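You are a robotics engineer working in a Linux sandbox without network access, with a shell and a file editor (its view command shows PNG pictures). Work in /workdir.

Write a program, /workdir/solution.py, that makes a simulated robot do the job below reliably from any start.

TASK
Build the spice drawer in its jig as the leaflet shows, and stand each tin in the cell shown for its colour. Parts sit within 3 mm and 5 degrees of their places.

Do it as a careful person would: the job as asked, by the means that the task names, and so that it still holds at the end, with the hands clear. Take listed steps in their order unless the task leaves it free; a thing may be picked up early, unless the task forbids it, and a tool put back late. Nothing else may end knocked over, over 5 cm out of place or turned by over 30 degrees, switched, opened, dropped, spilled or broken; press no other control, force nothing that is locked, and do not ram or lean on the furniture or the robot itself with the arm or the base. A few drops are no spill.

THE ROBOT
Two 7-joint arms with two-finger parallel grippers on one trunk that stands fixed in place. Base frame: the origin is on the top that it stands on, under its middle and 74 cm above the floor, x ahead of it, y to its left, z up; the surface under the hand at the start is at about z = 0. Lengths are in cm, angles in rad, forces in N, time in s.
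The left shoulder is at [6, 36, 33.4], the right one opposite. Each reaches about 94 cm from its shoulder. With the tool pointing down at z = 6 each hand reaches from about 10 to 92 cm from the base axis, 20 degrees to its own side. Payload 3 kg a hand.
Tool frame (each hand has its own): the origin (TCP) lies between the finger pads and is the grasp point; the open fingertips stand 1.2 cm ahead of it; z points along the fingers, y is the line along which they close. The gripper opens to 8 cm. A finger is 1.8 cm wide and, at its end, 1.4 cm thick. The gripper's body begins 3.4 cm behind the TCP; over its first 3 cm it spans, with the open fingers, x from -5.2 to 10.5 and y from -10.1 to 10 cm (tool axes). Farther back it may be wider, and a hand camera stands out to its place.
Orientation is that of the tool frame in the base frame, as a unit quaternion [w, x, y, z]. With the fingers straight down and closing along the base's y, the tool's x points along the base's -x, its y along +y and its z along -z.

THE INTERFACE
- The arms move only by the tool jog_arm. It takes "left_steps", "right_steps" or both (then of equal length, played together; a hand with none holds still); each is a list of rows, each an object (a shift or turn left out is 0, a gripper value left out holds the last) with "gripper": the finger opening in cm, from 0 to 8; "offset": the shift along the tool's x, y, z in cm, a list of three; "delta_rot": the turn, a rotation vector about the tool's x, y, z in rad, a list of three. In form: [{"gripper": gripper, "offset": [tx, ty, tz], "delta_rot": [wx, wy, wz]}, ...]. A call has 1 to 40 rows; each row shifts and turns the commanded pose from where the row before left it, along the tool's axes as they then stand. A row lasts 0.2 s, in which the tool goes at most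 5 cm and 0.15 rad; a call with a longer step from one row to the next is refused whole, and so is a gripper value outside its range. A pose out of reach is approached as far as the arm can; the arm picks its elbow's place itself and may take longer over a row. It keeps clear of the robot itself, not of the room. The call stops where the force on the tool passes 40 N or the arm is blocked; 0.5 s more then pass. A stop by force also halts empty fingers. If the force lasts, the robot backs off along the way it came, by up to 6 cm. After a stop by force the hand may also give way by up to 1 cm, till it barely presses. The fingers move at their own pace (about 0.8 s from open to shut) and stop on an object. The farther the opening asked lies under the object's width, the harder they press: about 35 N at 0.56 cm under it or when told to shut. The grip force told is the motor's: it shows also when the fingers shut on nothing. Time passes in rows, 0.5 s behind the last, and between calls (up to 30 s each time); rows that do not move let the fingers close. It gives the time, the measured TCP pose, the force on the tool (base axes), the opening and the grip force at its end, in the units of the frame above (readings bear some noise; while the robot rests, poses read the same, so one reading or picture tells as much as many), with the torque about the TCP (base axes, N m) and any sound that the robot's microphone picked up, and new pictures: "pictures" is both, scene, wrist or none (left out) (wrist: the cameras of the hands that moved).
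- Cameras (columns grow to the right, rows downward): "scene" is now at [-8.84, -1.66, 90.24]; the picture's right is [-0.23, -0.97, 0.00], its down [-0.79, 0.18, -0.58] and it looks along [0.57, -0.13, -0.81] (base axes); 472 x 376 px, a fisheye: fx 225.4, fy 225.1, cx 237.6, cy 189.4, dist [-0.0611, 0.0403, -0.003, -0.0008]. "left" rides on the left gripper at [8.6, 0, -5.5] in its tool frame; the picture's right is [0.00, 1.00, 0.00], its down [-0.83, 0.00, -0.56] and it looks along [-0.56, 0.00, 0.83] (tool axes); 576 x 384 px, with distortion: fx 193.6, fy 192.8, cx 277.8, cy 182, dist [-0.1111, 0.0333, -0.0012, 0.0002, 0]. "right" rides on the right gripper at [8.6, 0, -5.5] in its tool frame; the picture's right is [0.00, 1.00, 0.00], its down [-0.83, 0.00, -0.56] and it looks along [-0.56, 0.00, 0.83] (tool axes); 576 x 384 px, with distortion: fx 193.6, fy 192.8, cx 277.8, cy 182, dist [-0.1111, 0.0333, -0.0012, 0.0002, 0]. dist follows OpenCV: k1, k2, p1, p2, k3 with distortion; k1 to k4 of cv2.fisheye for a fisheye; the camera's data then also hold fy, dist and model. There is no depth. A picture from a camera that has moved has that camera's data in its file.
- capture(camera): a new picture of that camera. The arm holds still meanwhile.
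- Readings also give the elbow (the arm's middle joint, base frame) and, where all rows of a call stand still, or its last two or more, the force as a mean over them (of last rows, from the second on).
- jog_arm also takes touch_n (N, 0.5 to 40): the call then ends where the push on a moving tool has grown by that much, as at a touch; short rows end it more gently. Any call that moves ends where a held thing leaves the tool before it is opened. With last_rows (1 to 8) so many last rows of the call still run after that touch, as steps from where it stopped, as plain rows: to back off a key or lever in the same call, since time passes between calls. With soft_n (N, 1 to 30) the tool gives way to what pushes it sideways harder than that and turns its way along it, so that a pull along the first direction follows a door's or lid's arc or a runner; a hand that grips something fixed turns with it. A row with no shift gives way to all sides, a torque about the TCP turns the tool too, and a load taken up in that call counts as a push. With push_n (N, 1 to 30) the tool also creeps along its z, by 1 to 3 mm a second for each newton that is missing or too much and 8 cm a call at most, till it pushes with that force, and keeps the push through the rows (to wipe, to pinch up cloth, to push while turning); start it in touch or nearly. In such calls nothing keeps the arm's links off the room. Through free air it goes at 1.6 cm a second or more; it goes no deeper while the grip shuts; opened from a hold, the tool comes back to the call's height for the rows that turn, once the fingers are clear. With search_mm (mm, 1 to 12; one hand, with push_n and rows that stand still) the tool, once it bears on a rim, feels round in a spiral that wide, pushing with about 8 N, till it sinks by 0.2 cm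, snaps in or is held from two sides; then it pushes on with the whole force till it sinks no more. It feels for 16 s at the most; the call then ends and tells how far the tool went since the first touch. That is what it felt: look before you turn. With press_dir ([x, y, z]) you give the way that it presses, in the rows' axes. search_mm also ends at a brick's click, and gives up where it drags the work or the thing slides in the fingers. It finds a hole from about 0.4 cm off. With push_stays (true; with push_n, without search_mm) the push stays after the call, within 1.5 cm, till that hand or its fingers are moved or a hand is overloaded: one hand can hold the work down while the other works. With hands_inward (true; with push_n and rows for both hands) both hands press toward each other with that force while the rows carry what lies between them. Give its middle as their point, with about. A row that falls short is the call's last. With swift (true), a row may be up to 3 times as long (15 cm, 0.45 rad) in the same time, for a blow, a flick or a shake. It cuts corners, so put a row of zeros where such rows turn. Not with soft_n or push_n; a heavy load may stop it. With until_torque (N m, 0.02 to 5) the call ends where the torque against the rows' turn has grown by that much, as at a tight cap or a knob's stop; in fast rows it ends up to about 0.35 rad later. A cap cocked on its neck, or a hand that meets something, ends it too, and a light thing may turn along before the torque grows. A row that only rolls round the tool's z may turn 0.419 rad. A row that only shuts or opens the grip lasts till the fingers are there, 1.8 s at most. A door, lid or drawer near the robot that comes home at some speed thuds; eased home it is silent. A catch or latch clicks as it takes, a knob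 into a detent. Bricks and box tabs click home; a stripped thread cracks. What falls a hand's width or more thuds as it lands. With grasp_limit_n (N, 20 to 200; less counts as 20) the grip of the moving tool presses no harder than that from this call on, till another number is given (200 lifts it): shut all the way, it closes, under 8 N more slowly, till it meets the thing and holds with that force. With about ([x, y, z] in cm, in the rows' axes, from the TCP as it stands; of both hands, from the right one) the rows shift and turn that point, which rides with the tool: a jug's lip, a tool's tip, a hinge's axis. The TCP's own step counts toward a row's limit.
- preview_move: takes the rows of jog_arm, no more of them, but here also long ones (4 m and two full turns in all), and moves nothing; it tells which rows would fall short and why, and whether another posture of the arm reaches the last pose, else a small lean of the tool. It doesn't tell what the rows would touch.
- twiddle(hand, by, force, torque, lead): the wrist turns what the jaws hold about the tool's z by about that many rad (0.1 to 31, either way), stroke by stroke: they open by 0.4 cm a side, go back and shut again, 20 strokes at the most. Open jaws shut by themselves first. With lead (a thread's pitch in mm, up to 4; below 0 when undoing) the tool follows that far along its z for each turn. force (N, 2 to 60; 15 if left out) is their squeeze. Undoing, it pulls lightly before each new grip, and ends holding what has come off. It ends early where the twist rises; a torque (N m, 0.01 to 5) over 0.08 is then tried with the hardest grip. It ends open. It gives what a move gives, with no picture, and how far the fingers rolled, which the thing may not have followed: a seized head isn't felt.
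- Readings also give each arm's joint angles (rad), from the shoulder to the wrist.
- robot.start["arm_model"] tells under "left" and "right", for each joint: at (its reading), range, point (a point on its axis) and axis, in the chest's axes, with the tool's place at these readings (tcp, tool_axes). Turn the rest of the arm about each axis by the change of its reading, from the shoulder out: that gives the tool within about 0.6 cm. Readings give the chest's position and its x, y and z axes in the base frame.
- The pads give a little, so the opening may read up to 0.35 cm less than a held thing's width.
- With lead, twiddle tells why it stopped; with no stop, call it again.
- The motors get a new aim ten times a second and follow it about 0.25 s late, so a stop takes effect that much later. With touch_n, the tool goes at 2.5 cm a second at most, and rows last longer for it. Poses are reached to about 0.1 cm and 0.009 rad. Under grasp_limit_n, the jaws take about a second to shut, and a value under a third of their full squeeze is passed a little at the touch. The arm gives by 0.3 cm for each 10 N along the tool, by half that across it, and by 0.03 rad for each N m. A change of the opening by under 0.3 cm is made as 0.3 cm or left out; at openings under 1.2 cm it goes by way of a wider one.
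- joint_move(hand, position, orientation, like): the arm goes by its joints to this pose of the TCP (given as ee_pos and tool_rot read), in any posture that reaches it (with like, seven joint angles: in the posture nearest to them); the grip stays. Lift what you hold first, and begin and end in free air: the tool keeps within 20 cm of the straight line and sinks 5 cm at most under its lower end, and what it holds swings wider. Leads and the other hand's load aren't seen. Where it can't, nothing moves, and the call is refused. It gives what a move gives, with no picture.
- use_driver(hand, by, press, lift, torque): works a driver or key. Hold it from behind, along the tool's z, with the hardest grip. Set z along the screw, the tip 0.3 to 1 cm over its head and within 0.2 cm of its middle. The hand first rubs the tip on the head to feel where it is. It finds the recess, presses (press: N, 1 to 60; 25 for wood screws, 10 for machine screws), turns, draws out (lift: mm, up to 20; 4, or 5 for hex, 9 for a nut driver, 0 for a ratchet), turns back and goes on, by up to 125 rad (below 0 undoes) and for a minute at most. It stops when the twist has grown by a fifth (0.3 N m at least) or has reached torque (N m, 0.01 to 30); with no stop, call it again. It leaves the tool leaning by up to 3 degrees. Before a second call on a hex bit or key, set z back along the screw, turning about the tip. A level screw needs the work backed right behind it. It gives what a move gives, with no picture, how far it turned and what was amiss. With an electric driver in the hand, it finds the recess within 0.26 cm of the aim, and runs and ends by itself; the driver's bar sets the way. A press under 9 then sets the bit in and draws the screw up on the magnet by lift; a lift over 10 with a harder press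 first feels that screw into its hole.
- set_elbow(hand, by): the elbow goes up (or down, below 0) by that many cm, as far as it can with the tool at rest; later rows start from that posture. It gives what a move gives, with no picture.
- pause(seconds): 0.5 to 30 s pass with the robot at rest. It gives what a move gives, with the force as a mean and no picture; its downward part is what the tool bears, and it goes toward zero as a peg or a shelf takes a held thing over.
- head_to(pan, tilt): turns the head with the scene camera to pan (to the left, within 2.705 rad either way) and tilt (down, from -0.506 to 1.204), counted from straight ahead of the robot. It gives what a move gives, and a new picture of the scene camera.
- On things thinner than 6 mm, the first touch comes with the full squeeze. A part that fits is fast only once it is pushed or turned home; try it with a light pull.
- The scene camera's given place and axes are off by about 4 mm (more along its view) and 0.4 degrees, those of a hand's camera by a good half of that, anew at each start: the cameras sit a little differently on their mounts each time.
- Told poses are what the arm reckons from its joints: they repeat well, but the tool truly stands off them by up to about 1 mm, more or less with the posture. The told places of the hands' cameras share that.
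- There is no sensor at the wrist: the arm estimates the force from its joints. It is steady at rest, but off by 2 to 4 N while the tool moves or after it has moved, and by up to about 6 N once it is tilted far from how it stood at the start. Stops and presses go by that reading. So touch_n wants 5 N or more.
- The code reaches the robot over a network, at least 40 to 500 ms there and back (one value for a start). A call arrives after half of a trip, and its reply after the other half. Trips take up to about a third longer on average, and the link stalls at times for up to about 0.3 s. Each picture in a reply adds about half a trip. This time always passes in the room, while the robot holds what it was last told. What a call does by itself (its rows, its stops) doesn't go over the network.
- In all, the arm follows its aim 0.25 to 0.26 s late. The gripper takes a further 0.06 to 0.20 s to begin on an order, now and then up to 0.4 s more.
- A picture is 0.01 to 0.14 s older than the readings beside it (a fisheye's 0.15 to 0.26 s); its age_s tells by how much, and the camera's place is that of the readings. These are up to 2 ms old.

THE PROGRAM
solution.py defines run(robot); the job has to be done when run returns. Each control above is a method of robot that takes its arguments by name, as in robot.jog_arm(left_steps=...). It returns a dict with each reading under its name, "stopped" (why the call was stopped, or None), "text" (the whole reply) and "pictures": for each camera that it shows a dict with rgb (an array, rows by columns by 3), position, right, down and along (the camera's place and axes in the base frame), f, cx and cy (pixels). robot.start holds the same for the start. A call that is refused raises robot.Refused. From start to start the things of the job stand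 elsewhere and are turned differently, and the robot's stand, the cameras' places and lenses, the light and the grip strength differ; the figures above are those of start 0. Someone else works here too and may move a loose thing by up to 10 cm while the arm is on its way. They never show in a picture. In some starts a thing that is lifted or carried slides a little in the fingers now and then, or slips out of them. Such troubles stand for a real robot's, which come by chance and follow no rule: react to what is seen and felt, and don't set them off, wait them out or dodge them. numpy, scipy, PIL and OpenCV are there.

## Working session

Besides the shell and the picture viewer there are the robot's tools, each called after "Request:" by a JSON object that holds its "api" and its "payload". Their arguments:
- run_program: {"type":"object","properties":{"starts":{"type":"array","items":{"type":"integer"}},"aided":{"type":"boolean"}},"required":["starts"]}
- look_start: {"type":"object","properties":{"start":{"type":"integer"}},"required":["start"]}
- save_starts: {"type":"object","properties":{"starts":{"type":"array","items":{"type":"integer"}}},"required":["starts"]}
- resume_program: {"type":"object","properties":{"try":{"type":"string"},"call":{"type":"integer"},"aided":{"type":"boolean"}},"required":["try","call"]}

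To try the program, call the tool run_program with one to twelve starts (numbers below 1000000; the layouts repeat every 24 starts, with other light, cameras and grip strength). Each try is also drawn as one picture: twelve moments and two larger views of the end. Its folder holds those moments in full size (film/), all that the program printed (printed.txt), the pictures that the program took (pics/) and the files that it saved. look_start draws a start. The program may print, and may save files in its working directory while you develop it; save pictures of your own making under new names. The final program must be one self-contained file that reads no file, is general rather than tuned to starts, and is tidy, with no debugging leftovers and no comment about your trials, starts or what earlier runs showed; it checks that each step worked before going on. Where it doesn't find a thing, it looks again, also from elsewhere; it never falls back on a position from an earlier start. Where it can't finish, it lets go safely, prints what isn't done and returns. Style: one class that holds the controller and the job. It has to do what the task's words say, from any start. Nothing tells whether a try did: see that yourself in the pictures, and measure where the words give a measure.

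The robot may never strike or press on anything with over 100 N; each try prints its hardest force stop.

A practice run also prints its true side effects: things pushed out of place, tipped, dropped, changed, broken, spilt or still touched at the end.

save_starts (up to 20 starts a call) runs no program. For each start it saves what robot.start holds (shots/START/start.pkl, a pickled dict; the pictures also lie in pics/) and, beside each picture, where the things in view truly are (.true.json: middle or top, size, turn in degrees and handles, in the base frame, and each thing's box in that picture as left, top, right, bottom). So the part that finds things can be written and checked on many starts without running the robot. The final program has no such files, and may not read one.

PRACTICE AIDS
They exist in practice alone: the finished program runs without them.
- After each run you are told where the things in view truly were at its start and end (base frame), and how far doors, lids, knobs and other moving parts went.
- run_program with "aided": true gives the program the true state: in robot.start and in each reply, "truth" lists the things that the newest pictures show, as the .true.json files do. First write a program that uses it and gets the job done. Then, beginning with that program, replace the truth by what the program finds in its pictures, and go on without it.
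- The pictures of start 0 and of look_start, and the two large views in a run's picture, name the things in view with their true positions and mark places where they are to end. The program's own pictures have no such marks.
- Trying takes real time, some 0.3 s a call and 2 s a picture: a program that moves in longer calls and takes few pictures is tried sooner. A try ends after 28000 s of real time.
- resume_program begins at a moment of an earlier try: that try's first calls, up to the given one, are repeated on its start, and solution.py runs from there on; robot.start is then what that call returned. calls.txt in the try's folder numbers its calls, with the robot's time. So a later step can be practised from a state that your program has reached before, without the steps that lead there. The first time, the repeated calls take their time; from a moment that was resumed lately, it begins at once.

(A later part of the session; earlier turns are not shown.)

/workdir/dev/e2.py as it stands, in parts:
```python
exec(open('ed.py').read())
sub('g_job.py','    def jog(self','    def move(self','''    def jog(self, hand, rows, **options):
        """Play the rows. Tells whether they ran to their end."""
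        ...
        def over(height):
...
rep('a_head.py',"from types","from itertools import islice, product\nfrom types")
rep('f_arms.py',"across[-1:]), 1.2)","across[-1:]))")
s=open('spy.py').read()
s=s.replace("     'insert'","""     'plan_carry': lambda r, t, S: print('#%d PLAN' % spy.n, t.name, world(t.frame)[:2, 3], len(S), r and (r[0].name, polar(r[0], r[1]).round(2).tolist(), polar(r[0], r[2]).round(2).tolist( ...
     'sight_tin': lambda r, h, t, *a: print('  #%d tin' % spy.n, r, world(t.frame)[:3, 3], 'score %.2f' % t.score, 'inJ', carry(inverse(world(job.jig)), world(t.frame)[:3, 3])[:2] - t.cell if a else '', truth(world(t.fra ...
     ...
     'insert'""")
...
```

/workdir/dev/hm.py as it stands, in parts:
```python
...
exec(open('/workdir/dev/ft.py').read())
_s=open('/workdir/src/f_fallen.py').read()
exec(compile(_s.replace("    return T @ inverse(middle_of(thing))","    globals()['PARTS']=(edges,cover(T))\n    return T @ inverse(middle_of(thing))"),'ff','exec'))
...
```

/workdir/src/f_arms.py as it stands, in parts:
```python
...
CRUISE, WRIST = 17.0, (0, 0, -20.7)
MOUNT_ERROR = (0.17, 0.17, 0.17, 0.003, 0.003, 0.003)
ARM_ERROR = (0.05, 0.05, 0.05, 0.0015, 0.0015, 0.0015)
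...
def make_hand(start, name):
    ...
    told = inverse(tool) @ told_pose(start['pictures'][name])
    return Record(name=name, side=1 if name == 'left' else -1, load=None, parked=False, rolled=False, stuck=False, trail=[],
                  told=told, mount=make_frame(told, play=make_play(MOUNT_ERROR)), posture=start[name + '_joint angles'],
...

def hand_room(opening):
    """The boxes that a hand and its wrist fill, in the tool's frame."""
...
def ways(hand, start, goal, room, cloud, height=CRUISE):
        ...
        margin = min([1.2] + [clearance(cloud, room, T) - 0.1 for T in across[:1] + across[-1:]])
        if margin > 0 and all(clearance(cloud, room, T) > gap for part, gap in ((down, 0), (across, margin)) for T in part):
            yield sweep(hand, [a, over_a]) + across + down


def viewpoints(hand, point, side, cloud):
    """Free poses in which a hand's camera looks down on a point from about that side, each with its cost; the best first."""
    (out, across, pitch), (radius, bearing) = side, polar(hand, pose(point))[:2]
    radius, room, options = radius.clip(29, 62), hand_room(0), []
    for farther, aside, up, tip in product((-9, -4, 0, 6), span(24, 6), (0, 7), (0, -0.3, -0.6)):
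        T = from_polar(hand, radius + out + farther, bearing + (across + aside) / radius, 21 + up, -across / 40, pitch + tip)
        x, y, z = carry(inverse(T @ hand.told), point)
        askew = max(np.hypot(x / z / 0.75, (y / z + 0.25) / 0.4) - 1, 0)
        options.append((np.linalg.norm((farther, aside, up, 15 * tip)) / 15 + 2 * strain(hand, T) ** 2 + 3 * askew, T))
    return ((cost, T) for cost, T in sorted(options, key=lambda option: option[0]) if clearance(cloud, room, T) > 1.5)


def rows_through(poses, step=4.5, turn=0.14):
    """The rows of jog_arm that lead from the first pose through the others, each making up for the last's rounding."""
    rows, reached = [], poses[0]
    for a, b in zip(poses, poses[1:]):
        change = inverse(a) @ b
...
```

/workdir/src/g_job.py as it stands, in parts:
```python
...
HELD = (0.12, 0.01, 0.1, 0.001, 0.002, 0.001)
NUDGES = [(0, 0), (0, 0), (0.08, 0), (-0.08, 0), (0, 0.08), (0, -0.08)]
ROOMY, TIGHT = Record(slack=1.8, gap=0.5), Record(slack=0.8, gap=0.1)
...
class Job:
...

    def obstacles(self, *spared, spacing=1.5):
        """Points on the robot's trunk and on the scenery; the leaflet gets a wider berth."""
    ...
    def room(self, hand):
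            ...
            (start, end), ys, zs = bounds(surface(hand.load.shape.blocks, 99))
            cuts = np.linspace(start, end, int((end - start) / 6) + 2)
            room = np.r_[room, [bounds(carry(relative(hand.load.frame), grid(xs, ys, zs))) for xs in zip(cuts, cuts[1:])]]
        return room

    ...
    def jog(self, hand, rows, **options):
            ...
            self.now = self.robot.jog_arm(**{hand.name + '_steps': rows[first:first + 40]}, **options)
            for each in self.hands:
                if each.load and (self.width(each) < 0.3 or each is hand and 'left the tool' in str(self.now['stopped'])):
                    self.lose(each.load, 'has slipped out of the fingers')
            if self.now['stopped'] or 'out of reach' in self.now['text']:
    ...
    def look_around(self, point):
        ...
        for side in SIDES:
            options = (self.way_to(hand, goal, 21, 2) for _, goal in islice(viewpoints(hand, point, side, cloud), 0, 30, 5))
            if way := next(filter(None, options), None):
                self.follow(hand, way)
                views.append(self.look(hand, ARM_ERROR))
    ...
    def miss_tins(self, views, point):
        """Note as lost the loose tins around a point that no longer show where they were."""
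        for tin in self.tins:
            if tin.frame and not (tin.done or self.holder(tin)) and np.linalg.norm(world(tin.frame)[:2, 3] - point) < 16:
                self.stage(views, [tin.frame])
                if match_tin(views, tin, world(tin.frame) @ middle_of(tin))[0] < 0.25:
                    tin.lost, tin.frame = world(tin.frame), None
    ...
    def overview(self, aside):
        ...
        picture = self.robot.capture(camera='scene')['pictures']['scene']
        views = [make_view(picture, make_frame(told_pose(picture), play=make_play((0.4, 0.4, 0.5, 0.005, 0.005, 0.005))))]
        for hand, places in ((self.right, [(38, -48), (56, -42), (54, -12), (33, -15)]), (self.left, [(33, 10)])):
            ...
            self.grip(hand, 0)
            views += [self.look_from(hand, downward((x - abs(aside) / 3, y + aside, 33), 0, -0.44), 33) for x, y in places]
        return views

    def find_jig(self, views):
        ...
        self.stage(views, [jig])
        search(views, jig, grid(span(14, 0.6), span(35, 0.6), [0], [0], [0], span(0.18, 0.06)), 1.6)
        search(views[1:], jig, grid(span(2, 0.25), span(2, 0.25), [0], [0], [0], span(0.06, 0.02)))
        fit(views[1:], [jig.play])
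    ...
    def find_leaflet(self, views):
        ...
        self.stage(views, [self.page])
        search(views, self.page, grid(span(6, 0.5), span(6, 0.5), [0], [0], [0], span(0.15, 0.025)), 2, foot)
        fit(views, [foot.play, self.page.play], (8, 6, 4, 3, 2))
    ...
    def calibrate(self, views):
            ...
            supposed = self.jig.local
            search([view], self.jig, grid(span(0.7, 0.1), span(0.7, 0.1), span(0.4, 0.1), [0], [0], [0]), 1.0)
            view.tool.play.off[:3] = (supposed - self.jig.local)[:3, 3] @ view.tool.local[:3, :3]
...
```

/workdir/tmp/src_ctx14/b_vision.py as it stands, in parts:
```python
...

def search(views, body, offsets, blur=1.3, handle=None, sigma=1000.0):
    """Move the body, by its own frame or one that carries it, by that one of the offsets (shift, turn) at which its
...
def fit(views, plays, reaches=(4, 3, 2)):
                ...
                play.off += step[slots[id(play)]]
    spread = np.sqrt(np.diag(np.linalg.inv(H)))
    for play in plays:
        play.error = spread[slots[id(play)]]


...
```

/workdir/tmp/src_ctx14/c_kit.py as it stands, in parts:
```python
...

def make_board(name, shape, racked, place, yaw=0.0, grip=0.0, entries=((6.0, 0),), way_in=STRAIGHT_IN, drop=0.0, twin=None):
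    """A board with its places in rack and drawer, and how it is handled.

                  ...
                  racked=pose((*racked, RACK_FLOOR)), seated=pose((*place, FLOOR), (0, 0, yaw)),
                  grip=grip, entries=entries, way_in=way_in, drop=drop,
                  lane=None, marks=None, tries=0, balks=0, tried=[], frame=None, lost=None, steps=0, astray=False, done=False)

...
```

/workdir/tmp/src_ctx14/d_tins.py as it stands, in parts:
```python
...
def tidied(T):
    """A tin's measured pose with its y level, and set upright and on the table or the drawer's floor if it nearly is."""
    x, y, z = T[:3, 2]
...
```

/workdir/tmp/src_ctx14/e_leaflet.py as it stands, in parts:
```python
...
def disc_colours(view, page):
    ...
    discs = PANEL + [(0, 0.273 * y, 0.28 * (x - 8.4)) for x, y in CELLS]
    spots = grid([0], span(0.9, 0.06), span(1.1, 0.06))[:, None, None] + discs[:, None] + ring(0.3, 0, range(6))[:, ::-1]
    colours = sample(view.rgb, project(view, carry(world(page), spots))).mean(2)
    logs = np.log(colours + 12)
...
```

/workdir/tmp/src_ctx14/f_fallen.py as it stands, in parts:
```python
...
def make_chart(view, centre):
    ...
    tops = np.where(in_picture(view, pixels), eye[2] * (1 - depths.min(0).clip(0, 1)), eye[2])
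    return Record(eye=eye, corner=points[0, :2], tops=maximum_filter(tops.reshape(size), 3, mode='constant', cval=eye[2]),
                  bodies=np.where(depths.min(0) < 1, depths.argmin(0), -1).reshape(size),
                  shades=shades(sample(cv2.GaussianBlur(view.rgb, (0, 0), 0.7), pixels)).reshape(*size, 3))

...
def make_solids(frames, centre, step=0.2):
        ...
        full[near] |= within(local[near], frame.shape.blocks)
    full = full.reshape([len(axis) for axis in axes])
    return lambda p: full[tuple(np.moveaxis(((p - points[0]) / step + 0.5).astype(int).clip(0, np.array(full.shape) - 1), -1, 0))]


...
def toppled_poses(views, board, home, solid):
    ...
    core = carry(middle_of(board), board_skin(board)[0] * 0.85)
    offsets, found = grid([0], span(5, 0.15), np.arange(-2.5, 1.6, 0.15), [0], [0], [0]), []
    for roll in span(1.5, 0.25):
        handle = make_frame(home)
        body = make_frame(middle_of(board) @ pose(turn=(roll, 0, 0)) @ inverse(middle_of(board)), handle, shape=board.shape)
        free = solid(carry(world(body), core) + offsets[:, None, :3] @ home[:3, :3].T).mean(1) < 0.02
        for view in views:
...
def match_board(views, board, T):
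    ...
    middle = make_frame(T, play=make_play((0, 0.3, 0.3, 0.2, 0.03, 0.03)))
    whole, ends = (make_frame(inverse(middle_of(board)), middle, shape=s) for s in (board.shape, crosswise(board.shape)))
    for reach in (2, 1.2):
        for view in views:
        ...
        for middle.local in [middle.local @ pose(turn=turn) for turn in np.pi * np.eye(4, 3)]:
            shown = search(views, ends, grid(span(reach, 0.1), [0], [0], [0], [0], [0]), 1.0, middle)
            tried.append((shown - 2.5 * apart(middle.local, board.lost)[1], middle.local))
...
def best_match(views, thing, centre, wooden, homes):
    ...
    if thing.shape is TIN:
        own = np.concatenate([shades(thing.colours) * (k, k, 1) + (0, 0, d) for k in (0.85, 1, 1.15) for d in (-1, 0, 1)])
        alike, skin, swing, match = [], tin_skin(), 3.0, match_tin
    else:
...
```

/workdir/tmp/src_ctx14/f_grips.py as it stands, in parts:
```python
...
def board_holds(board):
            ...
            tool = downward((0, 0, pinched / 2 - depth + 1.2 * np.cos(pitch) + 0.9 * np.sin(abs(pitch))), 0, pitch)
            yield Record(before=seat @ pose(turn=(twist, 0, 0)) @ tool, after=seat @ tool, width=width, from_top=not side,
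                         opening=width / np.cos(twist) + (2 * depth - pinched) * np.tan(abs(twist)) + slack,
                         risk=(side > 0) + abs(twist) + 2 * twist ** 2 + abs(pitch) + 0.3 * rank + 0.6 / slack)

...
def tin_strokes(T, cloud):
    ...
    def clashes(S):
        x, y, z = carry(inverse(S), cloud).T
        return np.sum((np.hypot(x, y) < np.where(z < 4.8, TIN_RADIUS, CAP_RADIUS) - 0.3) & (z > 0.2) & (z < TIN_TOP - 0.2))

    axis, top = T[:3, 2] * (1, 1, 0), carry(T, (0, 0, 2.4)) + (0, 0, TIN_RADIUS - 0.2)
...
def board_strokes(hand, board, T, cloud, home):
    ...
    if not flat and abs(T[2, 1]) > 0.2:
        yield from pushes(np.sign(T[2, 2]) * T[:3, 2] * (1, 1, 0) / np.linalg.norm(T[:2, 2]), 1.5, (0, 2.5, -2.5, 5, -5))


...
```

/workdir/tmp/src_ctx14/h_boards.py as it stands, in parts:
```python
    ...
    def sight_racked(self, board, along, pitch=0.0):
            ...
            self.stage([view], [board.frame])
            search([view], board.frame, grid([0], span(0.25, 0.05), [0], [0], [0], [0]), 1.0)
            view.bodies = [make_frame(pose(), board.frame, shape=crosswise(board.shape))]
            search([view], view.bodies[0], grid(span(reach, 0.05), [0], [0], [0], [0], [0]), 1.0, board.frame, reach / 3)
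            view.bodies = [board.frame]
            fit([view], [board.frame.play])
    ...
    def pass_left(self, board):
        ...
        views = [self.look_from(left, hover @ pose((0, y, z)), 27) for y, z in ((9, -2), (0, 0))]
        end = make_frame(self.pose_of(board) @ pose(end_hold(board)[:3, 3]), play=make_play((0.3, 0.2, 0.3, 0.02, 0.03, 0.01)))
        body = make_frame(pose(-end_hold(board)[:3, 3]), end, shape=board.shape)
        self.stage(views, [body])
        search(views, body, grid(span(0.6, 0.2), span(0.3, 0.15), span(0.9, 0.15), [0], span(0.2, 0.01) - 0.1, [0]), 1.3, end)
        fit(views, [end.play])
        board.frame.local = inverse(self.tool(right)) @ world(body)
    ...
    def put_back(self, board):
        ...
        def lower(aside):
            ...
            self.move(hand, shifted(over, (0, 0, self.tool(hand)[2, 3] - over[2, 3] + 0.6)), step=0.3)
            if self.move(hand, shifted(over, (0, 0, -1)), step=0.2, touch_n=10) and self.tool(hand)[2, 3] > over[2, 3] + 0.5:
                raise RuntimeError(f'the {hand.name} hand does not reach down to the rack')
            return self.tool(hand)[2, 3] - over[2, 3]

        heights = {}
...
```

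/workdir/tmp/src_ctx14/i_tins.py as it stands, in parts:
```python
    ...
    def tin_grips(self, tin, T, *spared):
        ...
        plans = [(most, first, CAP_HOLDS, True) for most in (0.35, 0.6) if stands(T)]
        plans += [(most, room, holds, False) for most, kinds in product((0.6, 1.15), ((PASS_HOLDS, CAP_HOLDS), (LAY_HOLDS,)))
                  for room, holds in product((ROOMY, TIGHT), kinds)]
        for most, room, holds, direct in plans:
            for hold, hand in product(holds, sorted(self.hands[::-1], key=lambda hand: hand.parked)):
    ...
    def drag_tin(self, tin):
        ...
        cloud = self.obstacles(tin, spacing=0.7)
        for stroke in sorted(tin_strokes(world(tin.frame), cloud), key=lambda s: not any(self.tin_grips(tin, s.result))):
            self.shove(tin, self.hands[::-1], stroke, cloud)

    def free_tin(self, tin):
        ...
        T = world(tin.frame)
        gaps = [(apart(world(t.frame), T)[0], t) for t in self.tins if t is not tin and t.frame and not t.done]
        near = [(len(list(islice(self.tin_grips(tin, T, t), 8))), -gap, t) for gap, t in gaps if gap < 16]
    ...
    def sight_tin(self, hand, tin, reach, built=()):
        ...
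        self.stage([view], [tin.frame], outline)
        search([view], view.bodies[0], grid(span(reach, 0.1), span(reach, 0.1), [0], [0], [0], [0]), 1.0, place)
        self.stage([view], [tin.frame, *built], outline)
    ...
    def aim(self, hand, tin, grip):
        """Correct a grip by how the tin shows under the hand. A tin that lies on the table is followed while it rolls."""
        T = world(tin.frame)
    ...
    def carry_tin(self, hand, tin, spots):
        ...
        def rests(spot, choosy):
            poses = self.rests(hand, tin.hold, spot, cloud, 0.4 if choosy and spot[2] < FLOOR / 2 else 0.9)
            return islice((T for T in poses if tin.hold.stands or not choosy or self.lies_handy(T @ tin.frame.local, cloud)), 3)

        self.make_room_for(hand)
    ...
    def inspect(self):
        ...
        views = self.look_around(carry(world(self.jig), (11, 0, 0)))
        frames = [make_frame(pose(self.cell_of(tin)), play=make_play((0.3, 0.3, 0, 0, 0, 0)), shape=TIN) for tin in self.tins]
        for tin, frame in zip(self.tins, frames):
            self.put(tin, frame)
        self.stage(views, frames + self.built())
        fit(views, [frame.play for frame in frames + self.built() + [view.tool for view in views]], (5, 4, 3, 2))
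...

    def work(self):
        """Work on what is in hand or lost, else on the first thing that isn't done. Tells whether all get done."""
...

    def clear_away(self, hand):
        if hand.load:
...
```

```bash
cd /workdir && cp -r src tmp/src_pre_tidy && python - <<'E'
exec(open('dev/ed.py').read())
rep('b_vision.py','''    spread = np.sqrt(np.diag(np.linalg.inv(H)))
    for play in plays:
        play.error = spread[slots[id(play)]]
''','')
rep('c_kit.py','''def make_board(name, shape, racked, place, yaw=0.0, grip=0.0, entries=((6.0, 0),), way_in=STRAIGHT_IN, drop=0.0, twin=None):''',
'''def make_board(name, shape, racked, place, yaw=0.0, grip=0.0, entries=((6.0, 0),), way_in=STRAIGHT_IN, drop=0.0,
               twin=None):''')
rep('c_kit.py','''                  grip=grip, entries=entries, way_in=way_in, drop=drop,
                  lane=None, marks=None, tries=0, balks=0, tried=[], frame=None, lost=None, steps=0, astray=False, done=False)''',
'''                  grip=grip, entries=entries, way_in=way_in, drop=drop, lane=None, marks=None, tries=0, balks=0,
                  tried=[], frame=None, lost=None, steps=0, astray=False, done=False)''')
rep('d_tins.py','''"""A tin's measured pose with its y level, and set upright and on the table or the drawer's floor if it nearly is."""''',
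'''"""A tin's measured pose with its y level; upright, and on the table or the drawer's floor, if it nearly is."""''')
rep('e_leaflet.py','''    spots = grid([0], span(0.9, 0.06), span(1.1, 0.06))[:, None, None] + discs[:, None] + ring(0.3, 0, range(6))[:, ::-1]
''','''    shifts = grid([0], span(0.9, 0.06), span(1.1, 0.06))
    spots = shifts[:, None, None] + discs[:, None] + ring(0.3, 0, range(6))[:, ::-1]
''')
sub('f_arms.py',"    return Record(name=name, side=1","def hand_room",'''    return Record(name=name, side=1 if name == 'left' else -1, posture=start[name + '_joint angles'],
                  shoulder=np.add(model['point'][0], start['chest position'])[:2],
                  told=told, mount=make_frame(told, play=make_play(MOUNT_ERROR)),
                  load=None, parked=False, rolled=False, stuck=False, trail=[])


''')
rep('f_arms.py','''        if margin > 0 and all(clearance(cloud, room, T) > gap for part, gap in ((down, 0), (across, margin)) for T in part):
''','''        if margin > 0 and all(clearance(cloud, room, T) > gap
                              for part, gap in ((down, 0), (across, margin)) for T in part):
''')
sub('f_arms.py','def viewpoints','def rows_through','''def viewpoints(hand, point, side, cloud):
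    """Free poses in which a hand's camera looks down on a point from about that side (outward, across, pitch), each
    with its cost; the best first."""
    (out, across, pitch), (radius, bearing) = side, polar(hand, pose(point))[:2]
    radius, room, options = radius.clip(29, 62), hand_room(0), []
    for farther, aside, up, tip in product((-9, -4, 0, 6), span(24, 6), (0, 7), (0, -0.3, -0.6)):
        T = from_polar(hand, radius + out + farther, bearing + (across + aside) / radius, 21 + up,
                       -across / 40, pitch + tip)
        x, y, z = carry(inverse(T @ hand.told), point)
        askew = max(np.hypot(x / z / 0.75, (y / z + 0.25) / 0.4) - 1, 0)
        options.append((np.linalg.norm((farther, aside, up, 15 * tip)) / 15 + 2 * strain(hand, T) ** 2 + 3 * askew, T))
    options.sort(key=lambda option: option[0])
    return ((cost, T) for cost, T in options if clearance(cloud, room, T) > 1.5)


''')
rep('f_fallen.py','''    return Record(eye=eye, corner=points[0, :2], tops=maximum_filter(tops.reshape(size), 3, mode='constant', cval=eye[2]),
''','''    return Record(eye=eye, corner=points[0, :2],
                  tops=maximum_filter(tops.reshape(size), 3, mode='constant', cval=eye[2]),
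''')
rep('f_fallen.py','''    full = full.reshape([len(axis) for axis in axes])
    return lambda p: full[tuple(np.moveaxis(((p - points[0]) / step + 0.5).astype(int).clip(0, np.array(full.shape) - 1), -1, 0))]
''','''    size = np.array([len(axis) for axis in axes])
    full = full.reshape(size)
    return lambda p: full[tuple(np.moveaxis(((p - points[0]) / step + 0.5).astype(int).clip(0, size - 1), -1, 0))]
''')
rep('f_fallen.py','''        handle = make_frame(home)
        body = make_frame(middle_of(board) @ pose(turn=(roll, 0, 0)) @ inverse(middle_of(board)), handle, shape=board.shape)
''','''        handle, rolled = make_frame(home), middle_of(board) @ pose(turn=(roll, 0, 0)) @ inverse(middle_of(board))
        body = make_frame(rolled, handle, shape=board.shape)
''')
rep('f_fallen.py','''    whole, ends = (make_frame(inverse(middle_of(board)), middle, shape=s) for s in (board.shape, crosswise(board.shape)))
''','''    whole = make_frame(inverse(middle_of(board)), middle, shape=board.shape)
    ends = make_frame(whole.local, middle, shape=crosswise(board.shape))
''')
rep('f_fallen.py','''        own = np.concatenate([shades(thing.colours) * (k, k, 1) + (0, 0, d) for k in (0.85, 1, 1.15) for d in (-1, 0, 1)])
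''','''        own = np.concatenate([shades(thing.colours) * (gain, gain, 1) + (0, 0, light)
                              for gain, light in product((0.85, 1, 1.15), (-1, 0, 1))])
''')
rep('f_grips.py','''            yield Record(before=seat @ pose(turn=(twist, 0, 0)) @ tool, after=seat @ tool, width=width, from_top=not side,
''','''            yield Record(before=seat @ pose(turn=(twist, 0, 0)) @ tool, after=seat @ tool,
                         width=width, from_top=not side,
''')
rep('f_grips.py','''        return np.sum((np.hypot(x, y) < np.where(z < 4.8, TIN_RADIUS, CAP_RADIUS) - 0.3) & (z > 0.2) & (z < TIN_TOP - 0.2))
''','''        radii = np.where(z < 4.8, TIN_RADIUS, CAP_RADIUS)
        return np.sum((np.hypot(x, y) < radii - 0.3) & (z > 0.2) & (z < TIN_TOP - 0.2))
''')
rep('f_grips.py','''        yield from pushes(np.sign(T[2, 2]) * T[:3, 2] * (1, 1, 0) / np.linalg.norm(T[:2, 2]), 1.5, (0, 2.5, -2.5, 5, -5))
''','''        under = np.sign(T[2, 2]) * T[:3, 2] * (1, 1, 0) / np.linalg.norm(T[:2, 2])
        yield from pushes(under, 1.5, (0, 2.5, -2.5, 5, -5))
''')
rep('g_job.py','''            cuts = np.linspace(start, end, int((end - start) / 6) + 2)
            room = np.r_[room, [bounds(carry(relative(hand.load.frame), grid(xs, ys, zs))) for xs in zip(cuts, cuts[1:])]]
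''','''            cuts, held = np.linspace(start, end, int((end - start) / 6) + 2), relative(hand.load.frame)
            room = np.r_[room, [bounds(carry(held, grid(xs, ys, zs))) for xs in zip(cuts, cuts[1:])]]
''')
rep('g_job.py','''            for each in self.hands:
                if each.load and (self.width(each) < 0.3 or each is hand and 'left the tool' in str(self.now['stopped'])):
''','''            dropped = 'left the tool' in str(self.now['stopped'])
            for each in self.hands:
                if each.load and (self.width(each) < 0.3 or each is hand and dropped):
''')
rep('g_job.py','''            options = (self.way_to(hand, goal, 21, 2) for _, goal in islice(viewpoints(hand, point, side, cloud), 0, 30, 5))
            if way := next(filter(None, options), None):
''','''            goals = islice(viewpoints(hand, point, side, cloud), 0, 30, 5)
            if way := next(filter(None, (self.way_to(hand, goal, 21, 2) for _, goal in goals)), None):
''')
rep('g_job.py','''        for tin in self.tins:
            if tin.frame and not (tin.done or self.holder(tin)) and np.linalg.norm(world(tin.frame)[:2, 3] - point) < 16:
''','''        for tin in self.loose_tins():
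            if np.linalg.norm(world(tin.frame)[:2, 3] - point) < 16:
''')
rep('g_job.py','''    def obstacles(self''','''    def loose_tins(self):
        return [tin for tin in self.tins if tin.frame and not (tin.done or self.holder(tin))]

    def obstacles(self''')
rep('i_tins.py','''for t in self.tins if t is not tin and t.frame and not t.done]''','''for t in self.loose_tins() if t is not tin]''')
rep('g_job.py','''make_play((0.4, 0.4, 0.5, 0.005, 0.005, 0.005))''','make_play(HEAD_ERROR)')
rep('f_arms.py','MOUNT_ERROR = ','HEAD_ERROR = (0.4, 0.4, 0.5, 0.005, 0.005, 0.005)\nMOUNT_ERROR = ')
rep('g_job.py','''            views += [self.look_from(hand, downward((x - abs(aside) / 3, y + aside, 33), 0, -0.44), 33) for x, y in places]
''','''            for x, y in places:
                views.append(self.look_from(hand, downward((x - abs(aside) / 3, y + aside, 33), 0, -0.44), 33))
''')
rep('h_boards.py','''            search([view], view.bodies[0], grid(span(reach, 0.05), [0], [0], [0], [0], [0]), 1.0, board.frame, reach / 3)
''','''            search([view], view.bodies[0], offsets_of(x=span(reach, 0.05)), 1.0, board.frame, reach / 3)
''')
rep('h_boards.py','grid([0], span(0.25, 0.05), [0], [0], [0], [0])','offsets_of(y=span(0.25, 0.05))')
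rep('h_boards.py','''        end = make_frame(self.pose_of(board) @ pose(end_hold(board)[:3, 3]), play=make_play((0.3, 0.2, 0.3, 0.02, 0.03, 0.01)))
''','''        end = make_frame(self.pose_of(board) @ pose(end_hold(board)[:3, 3]), play=make_play(HELD_BY_END))
''')
rep('g_job.py','NUDGES = ','HELD_BY_END = (0.3, 0.2, 0.3, 0.02, 0.03, 0.01)\nNUDGES = ')
rep('h_boards.py','''        search(views, body, grid(span(0.6, 0.2), span(0.3, 0.15), span(0.9, 0.15), [0], span(0.2, 0.01) - 0.1, [0]), 1.3, end)
''','''        offsets = offsets_of(span(0.6, 0.2), span(0.3, 0.15), span(0.9, 0.15), pitch=span(0.2, 0.01) - 0.1)
        search(views, body, offsets, 1.3, end)
''')
rep('b_vision.py','''def search(''','''def offsets_of(x=(0,), y=(0,), z=(0,), pitch=(0,), yaw=(0,)):
    return grid(x, y, z, [0], pitch, yaw)


def search(''')
rep('f_fallen.py','grid([0], span(5, 0.15), np.arange(-2.5, 1.6, 0.15), [0], [0], [0])','offsets_of(y=span(5, 0.15), z=np.arange(-2.5, 1.6, 0.15))')
rep('f_fallen.py','grid(span(reach, 0.1), [0], [0], [0], [0], [0])','offsets_of(x=span(reach, 0.1))')
rep('g_job.py','grid(span(14, 0.6), span(35, 0.6), [0], [0], [0], span(0.18, 0.06))','offsets_of(span(14, 0.6), span(35, 0.6), yaw=span(0.18, 0.06))')
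rep('g_job.py','grid(span(2, 0.25), span(2, 0.25), [0], [0], [0], span(0.06, 0.02))','offsets_of(span(2, 0.25), span(2, 0.25), yaw=span(0.06, 0.02))')
rep('g_job.py','grid(span(6, 0.5), span(6, 0.5), [0], [0], [0], span(0.15, 0.025))','offsets_of(span(6, 0.5), span(6, 0.5), yaw=span(0.15, 0.025))')
rep('g_job.py','grid(span(0.7, 0.1), span(0.7, 0.1), span(0.4, 0.1), [0], [0], [0])','offsets_of(span(0.7, 0.1), span(0.7, 0.1), span(0.4, 0.1))')
rep('i_tins.py','grid(span(reach, 0.1), span(reach, 0.1), [0], [0], [0], [0])','offsets_of(span(reach, 0.1), span(reach, 0.1))')
rep('h_boards.py','''            if self.move(hand, shifted(over, (0, 0, -1)), step=0.2, touch_n=10) and self.tool(hand)[2, 3] > over[2, 3] + 0.5:
                raise RuntimeError(f'the {hand.name} hand does not reach down to the rack')
            return self.tool(hand)[2, 3] - over[2, 3]
''','''            touched = not self.move(hand, shifted(over, (0, 0, -1)), step=0.2, touch_n=10)
            height = self.tool(hand)[2, 3] - over[2, 3]
            if height > 0.5 and not touched:
                raise RuntimeError(f'the {hand.name} hand does not reach down to the rack')
            return height
''')
rep('i_tins.py','''        plans += [(most, room, holds, False) for most, kinds in product((0.6, 1.15), ((PASS_HOLDS, CAP_HOLDS), (LAY_HOLDS,)))
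                  for room, holds in product((ROOMY, TIGHT), kinds)]
''','''        for most, kinds in product((0.6, 1.15), ((PASS_HOLDS, CAP_HOLDS), (LAY_HOLDS,))):
            plans += [(most, room, holds, False) for room, holds in product((ROOMY, TIGHT), kinds)]
''')
rep('i_tins.py','''        for stroke in sorted(tin_strokes(world(tin.frame), cloud), key=lambda s: not any(self.tin_grips(tin, s.result))):
''','''        strokes = tin_strokes(world(tin.frame), cloud)
        for stroke in sorted(strokes, key=lambda stroke: not any(self.tin_grips(tin, stroke.result))):
''')
rep('i_tins.py','''"""Correct a grip by how the tin shows under the hand. A tin that lies on the table is followed while it rolls."""''','''"""Correct a grip by how the tin shows under the hand. One that lies on the table is followed as it rolls."""''')
rep('i_tins.py','''            return islice((T for T in poses if tin.hold.stands or not choosy or self.lies_handy(T @ tin.frame.local, cloud)), 3)
''','''            if choosy and not tin.hold.stands:
                poses = (T for T in poses if self.lies_handy(T @ tin.frame.local, cloud))
            return islice(poses, 3)
''')
rep('i_tins.py','''        frames = [make_frame(pose(self.cell_of(tin)), play=make_play((0.3, 0.3, 0, 0, 0, 0)), shape=TIN) for tin in self.tins]
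        for tin, frame in zip(self.tins, frames):
            self.put(tin, frame)
''','''        for tin in self.tins:
            self.put(tin, make_frame(pose(self.cell_of(tin)), play=make_play((0.3, 0.3, 0, 0, 0, 0)), shape=TIN))
        frames = [tin.frame for tin in self.tins]
''')
sub('i_tins.py','    def work(self)','    def clear_away','''    def next_thing(self):
        """What is in hand or lost, else the first thing that isn't done, else None."""
        things = self.boards + self.tins
        urgent = [thing for thing in things if self.holder(thing) or not thing.frame]
        return next(iter(urgent + [thing for thing in things if not thing.done]), None)

    def work(self):
        """Bring one thing after the other to its place, step by step. Tells whether all get there."""
        while thing := self.next_thing():
            thing.steps += 1
            if thing.steps > MOST_STEPS:
                return False
            self.attempt(self.loosen_up)
            if not thing.frame:
                self.attempt(self.locate, thing)
            else:
                self.attempt(self.move_tin if thing.shape is TIN else self.mount_board, thing)
        return True

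''')
E
./mk.sh; awk 'length>120{print FILENAME":"FNR":"$0}' src/*.py; grep -n "\[0\], \[0\], \[0\]" src/*.py; ls dev | tr '\n' ' '; cat dev/replay.py 2>/dev/null | head -40
```

```text
c1.py chaos.py chaos_b.py chaos_c.py chaos_t.py collect.py cover.py dragtest.py drops.py e1.py e2.py e3.py e4.py e5.py e6.py e7.py e8.py e9.py ed.py ends.py f1.py f2.py f3.py f4.py f5.py f6.py fk.py ft.py g1.py g2.py g3.py g4.py gather.py griptest.py h1.py h2.py h3.py h4.py harvest.py harvest2.py hb.py hc.py hm.py hn.py jq.py k1.py k2.py k3.py k4.py k5.py k6.py k7.py k8.py k9.py kin.py lg.py lib.py looks.py m1.py m2.py m3.py m4.py m5.py m6.py m7.py mont.py mv.py n1.py n2.py n3.py n4.py n5.py o1.py o2.py old_fallen.py oracle.py p1.py p2.py p3.py pb.py pc.py plot.py q1.py q10.py q11.py q2.py q3.py q4.py q5.py q6.py q7.py q8.py q9.py r1.py res.py rp.py s1.py selfie.py sh.py sites.py sl.py sl2.py snap.py spikes.py spy.py t0.py tb.sh tins_only.py tq.sh tr.py tt.sh tv.sh viz.py x1.py x2.py y1.py y2.py z1.py 
```

```bash
cd /workdir && export OMP_NUM_THREADS=1 OPENBLAS_NUM_THREADS=1 && cat > dev/same.py <<'E'
"""same.py RUN [extra dev files]: replay a logged try with the present source; tell where the calls first differ"""
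import sys, pickle, cv2, contextlib, io, glob
run_ = sys.argv[1]
class Done(BaseException): pass
G = {'__name__': 'sol'}
exec(compile(''.join(open(f).read() for f in sorted(glob.glob('/workdir/src/[a-z]_*.py')) + ['/workdir/dev/spy.py'] + sys.argv[2:]), 'solution.py', 'exec'), G)
class Tape:
    class Refused(Exception): pass
    def __init__(s): s.start, s.log = pickle.load(open(f'/workdir/runs/{run_}/log.pkl', 'rb')); s.k = 0
    def __getattr__(s, name):
        def call(**kw):
            if s.k >= len(s.log): raise Done()
            n, k, r = s.log[s.k]
            if n != name or k != kw: print(run_, 'DIFFERS at', s.k + 1, 'of', len(s.log), n, name, sys._getframe(3).f_code.co_name, sys._getframe(4).f_code.co_name, file=sys.stderr); raise Done()
            s.k += 1
            if isinstance(r, str): raise s.Refused(r)
            for p in r.get('pictures', {}).values():
                if p['rgb'].ndim < 3: p['rgb'] = cv2.imdecode(p['rgb'], 1)
            return r
        return call
t = Tape(); out = io.StringIO()
with contextlib.redirect_stdout(out):
    try: G['run'](G['Spy'](t))
    except Done: pass
print(run_, 'same for', t.k, 'of', len(t.log), 'Traceback' in out.getvalue())
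E
(python dev/same.py 058_start108 & python dev/same.py 058_start106; wait)
```

```text
058_start108 same for 530 of 538 False
058_start106 same for 637 of 645 False058_start108 DIFFERS at 531 of 538 preview_move preview_move way_to <genexpr>
058_start106 DIFFERS at 638 of 645 preview_move preview_move way_to <genexpr>
```

```bash
cd /workdir && ./mk.sh dev/spy.py
```

```text
(no output)
```

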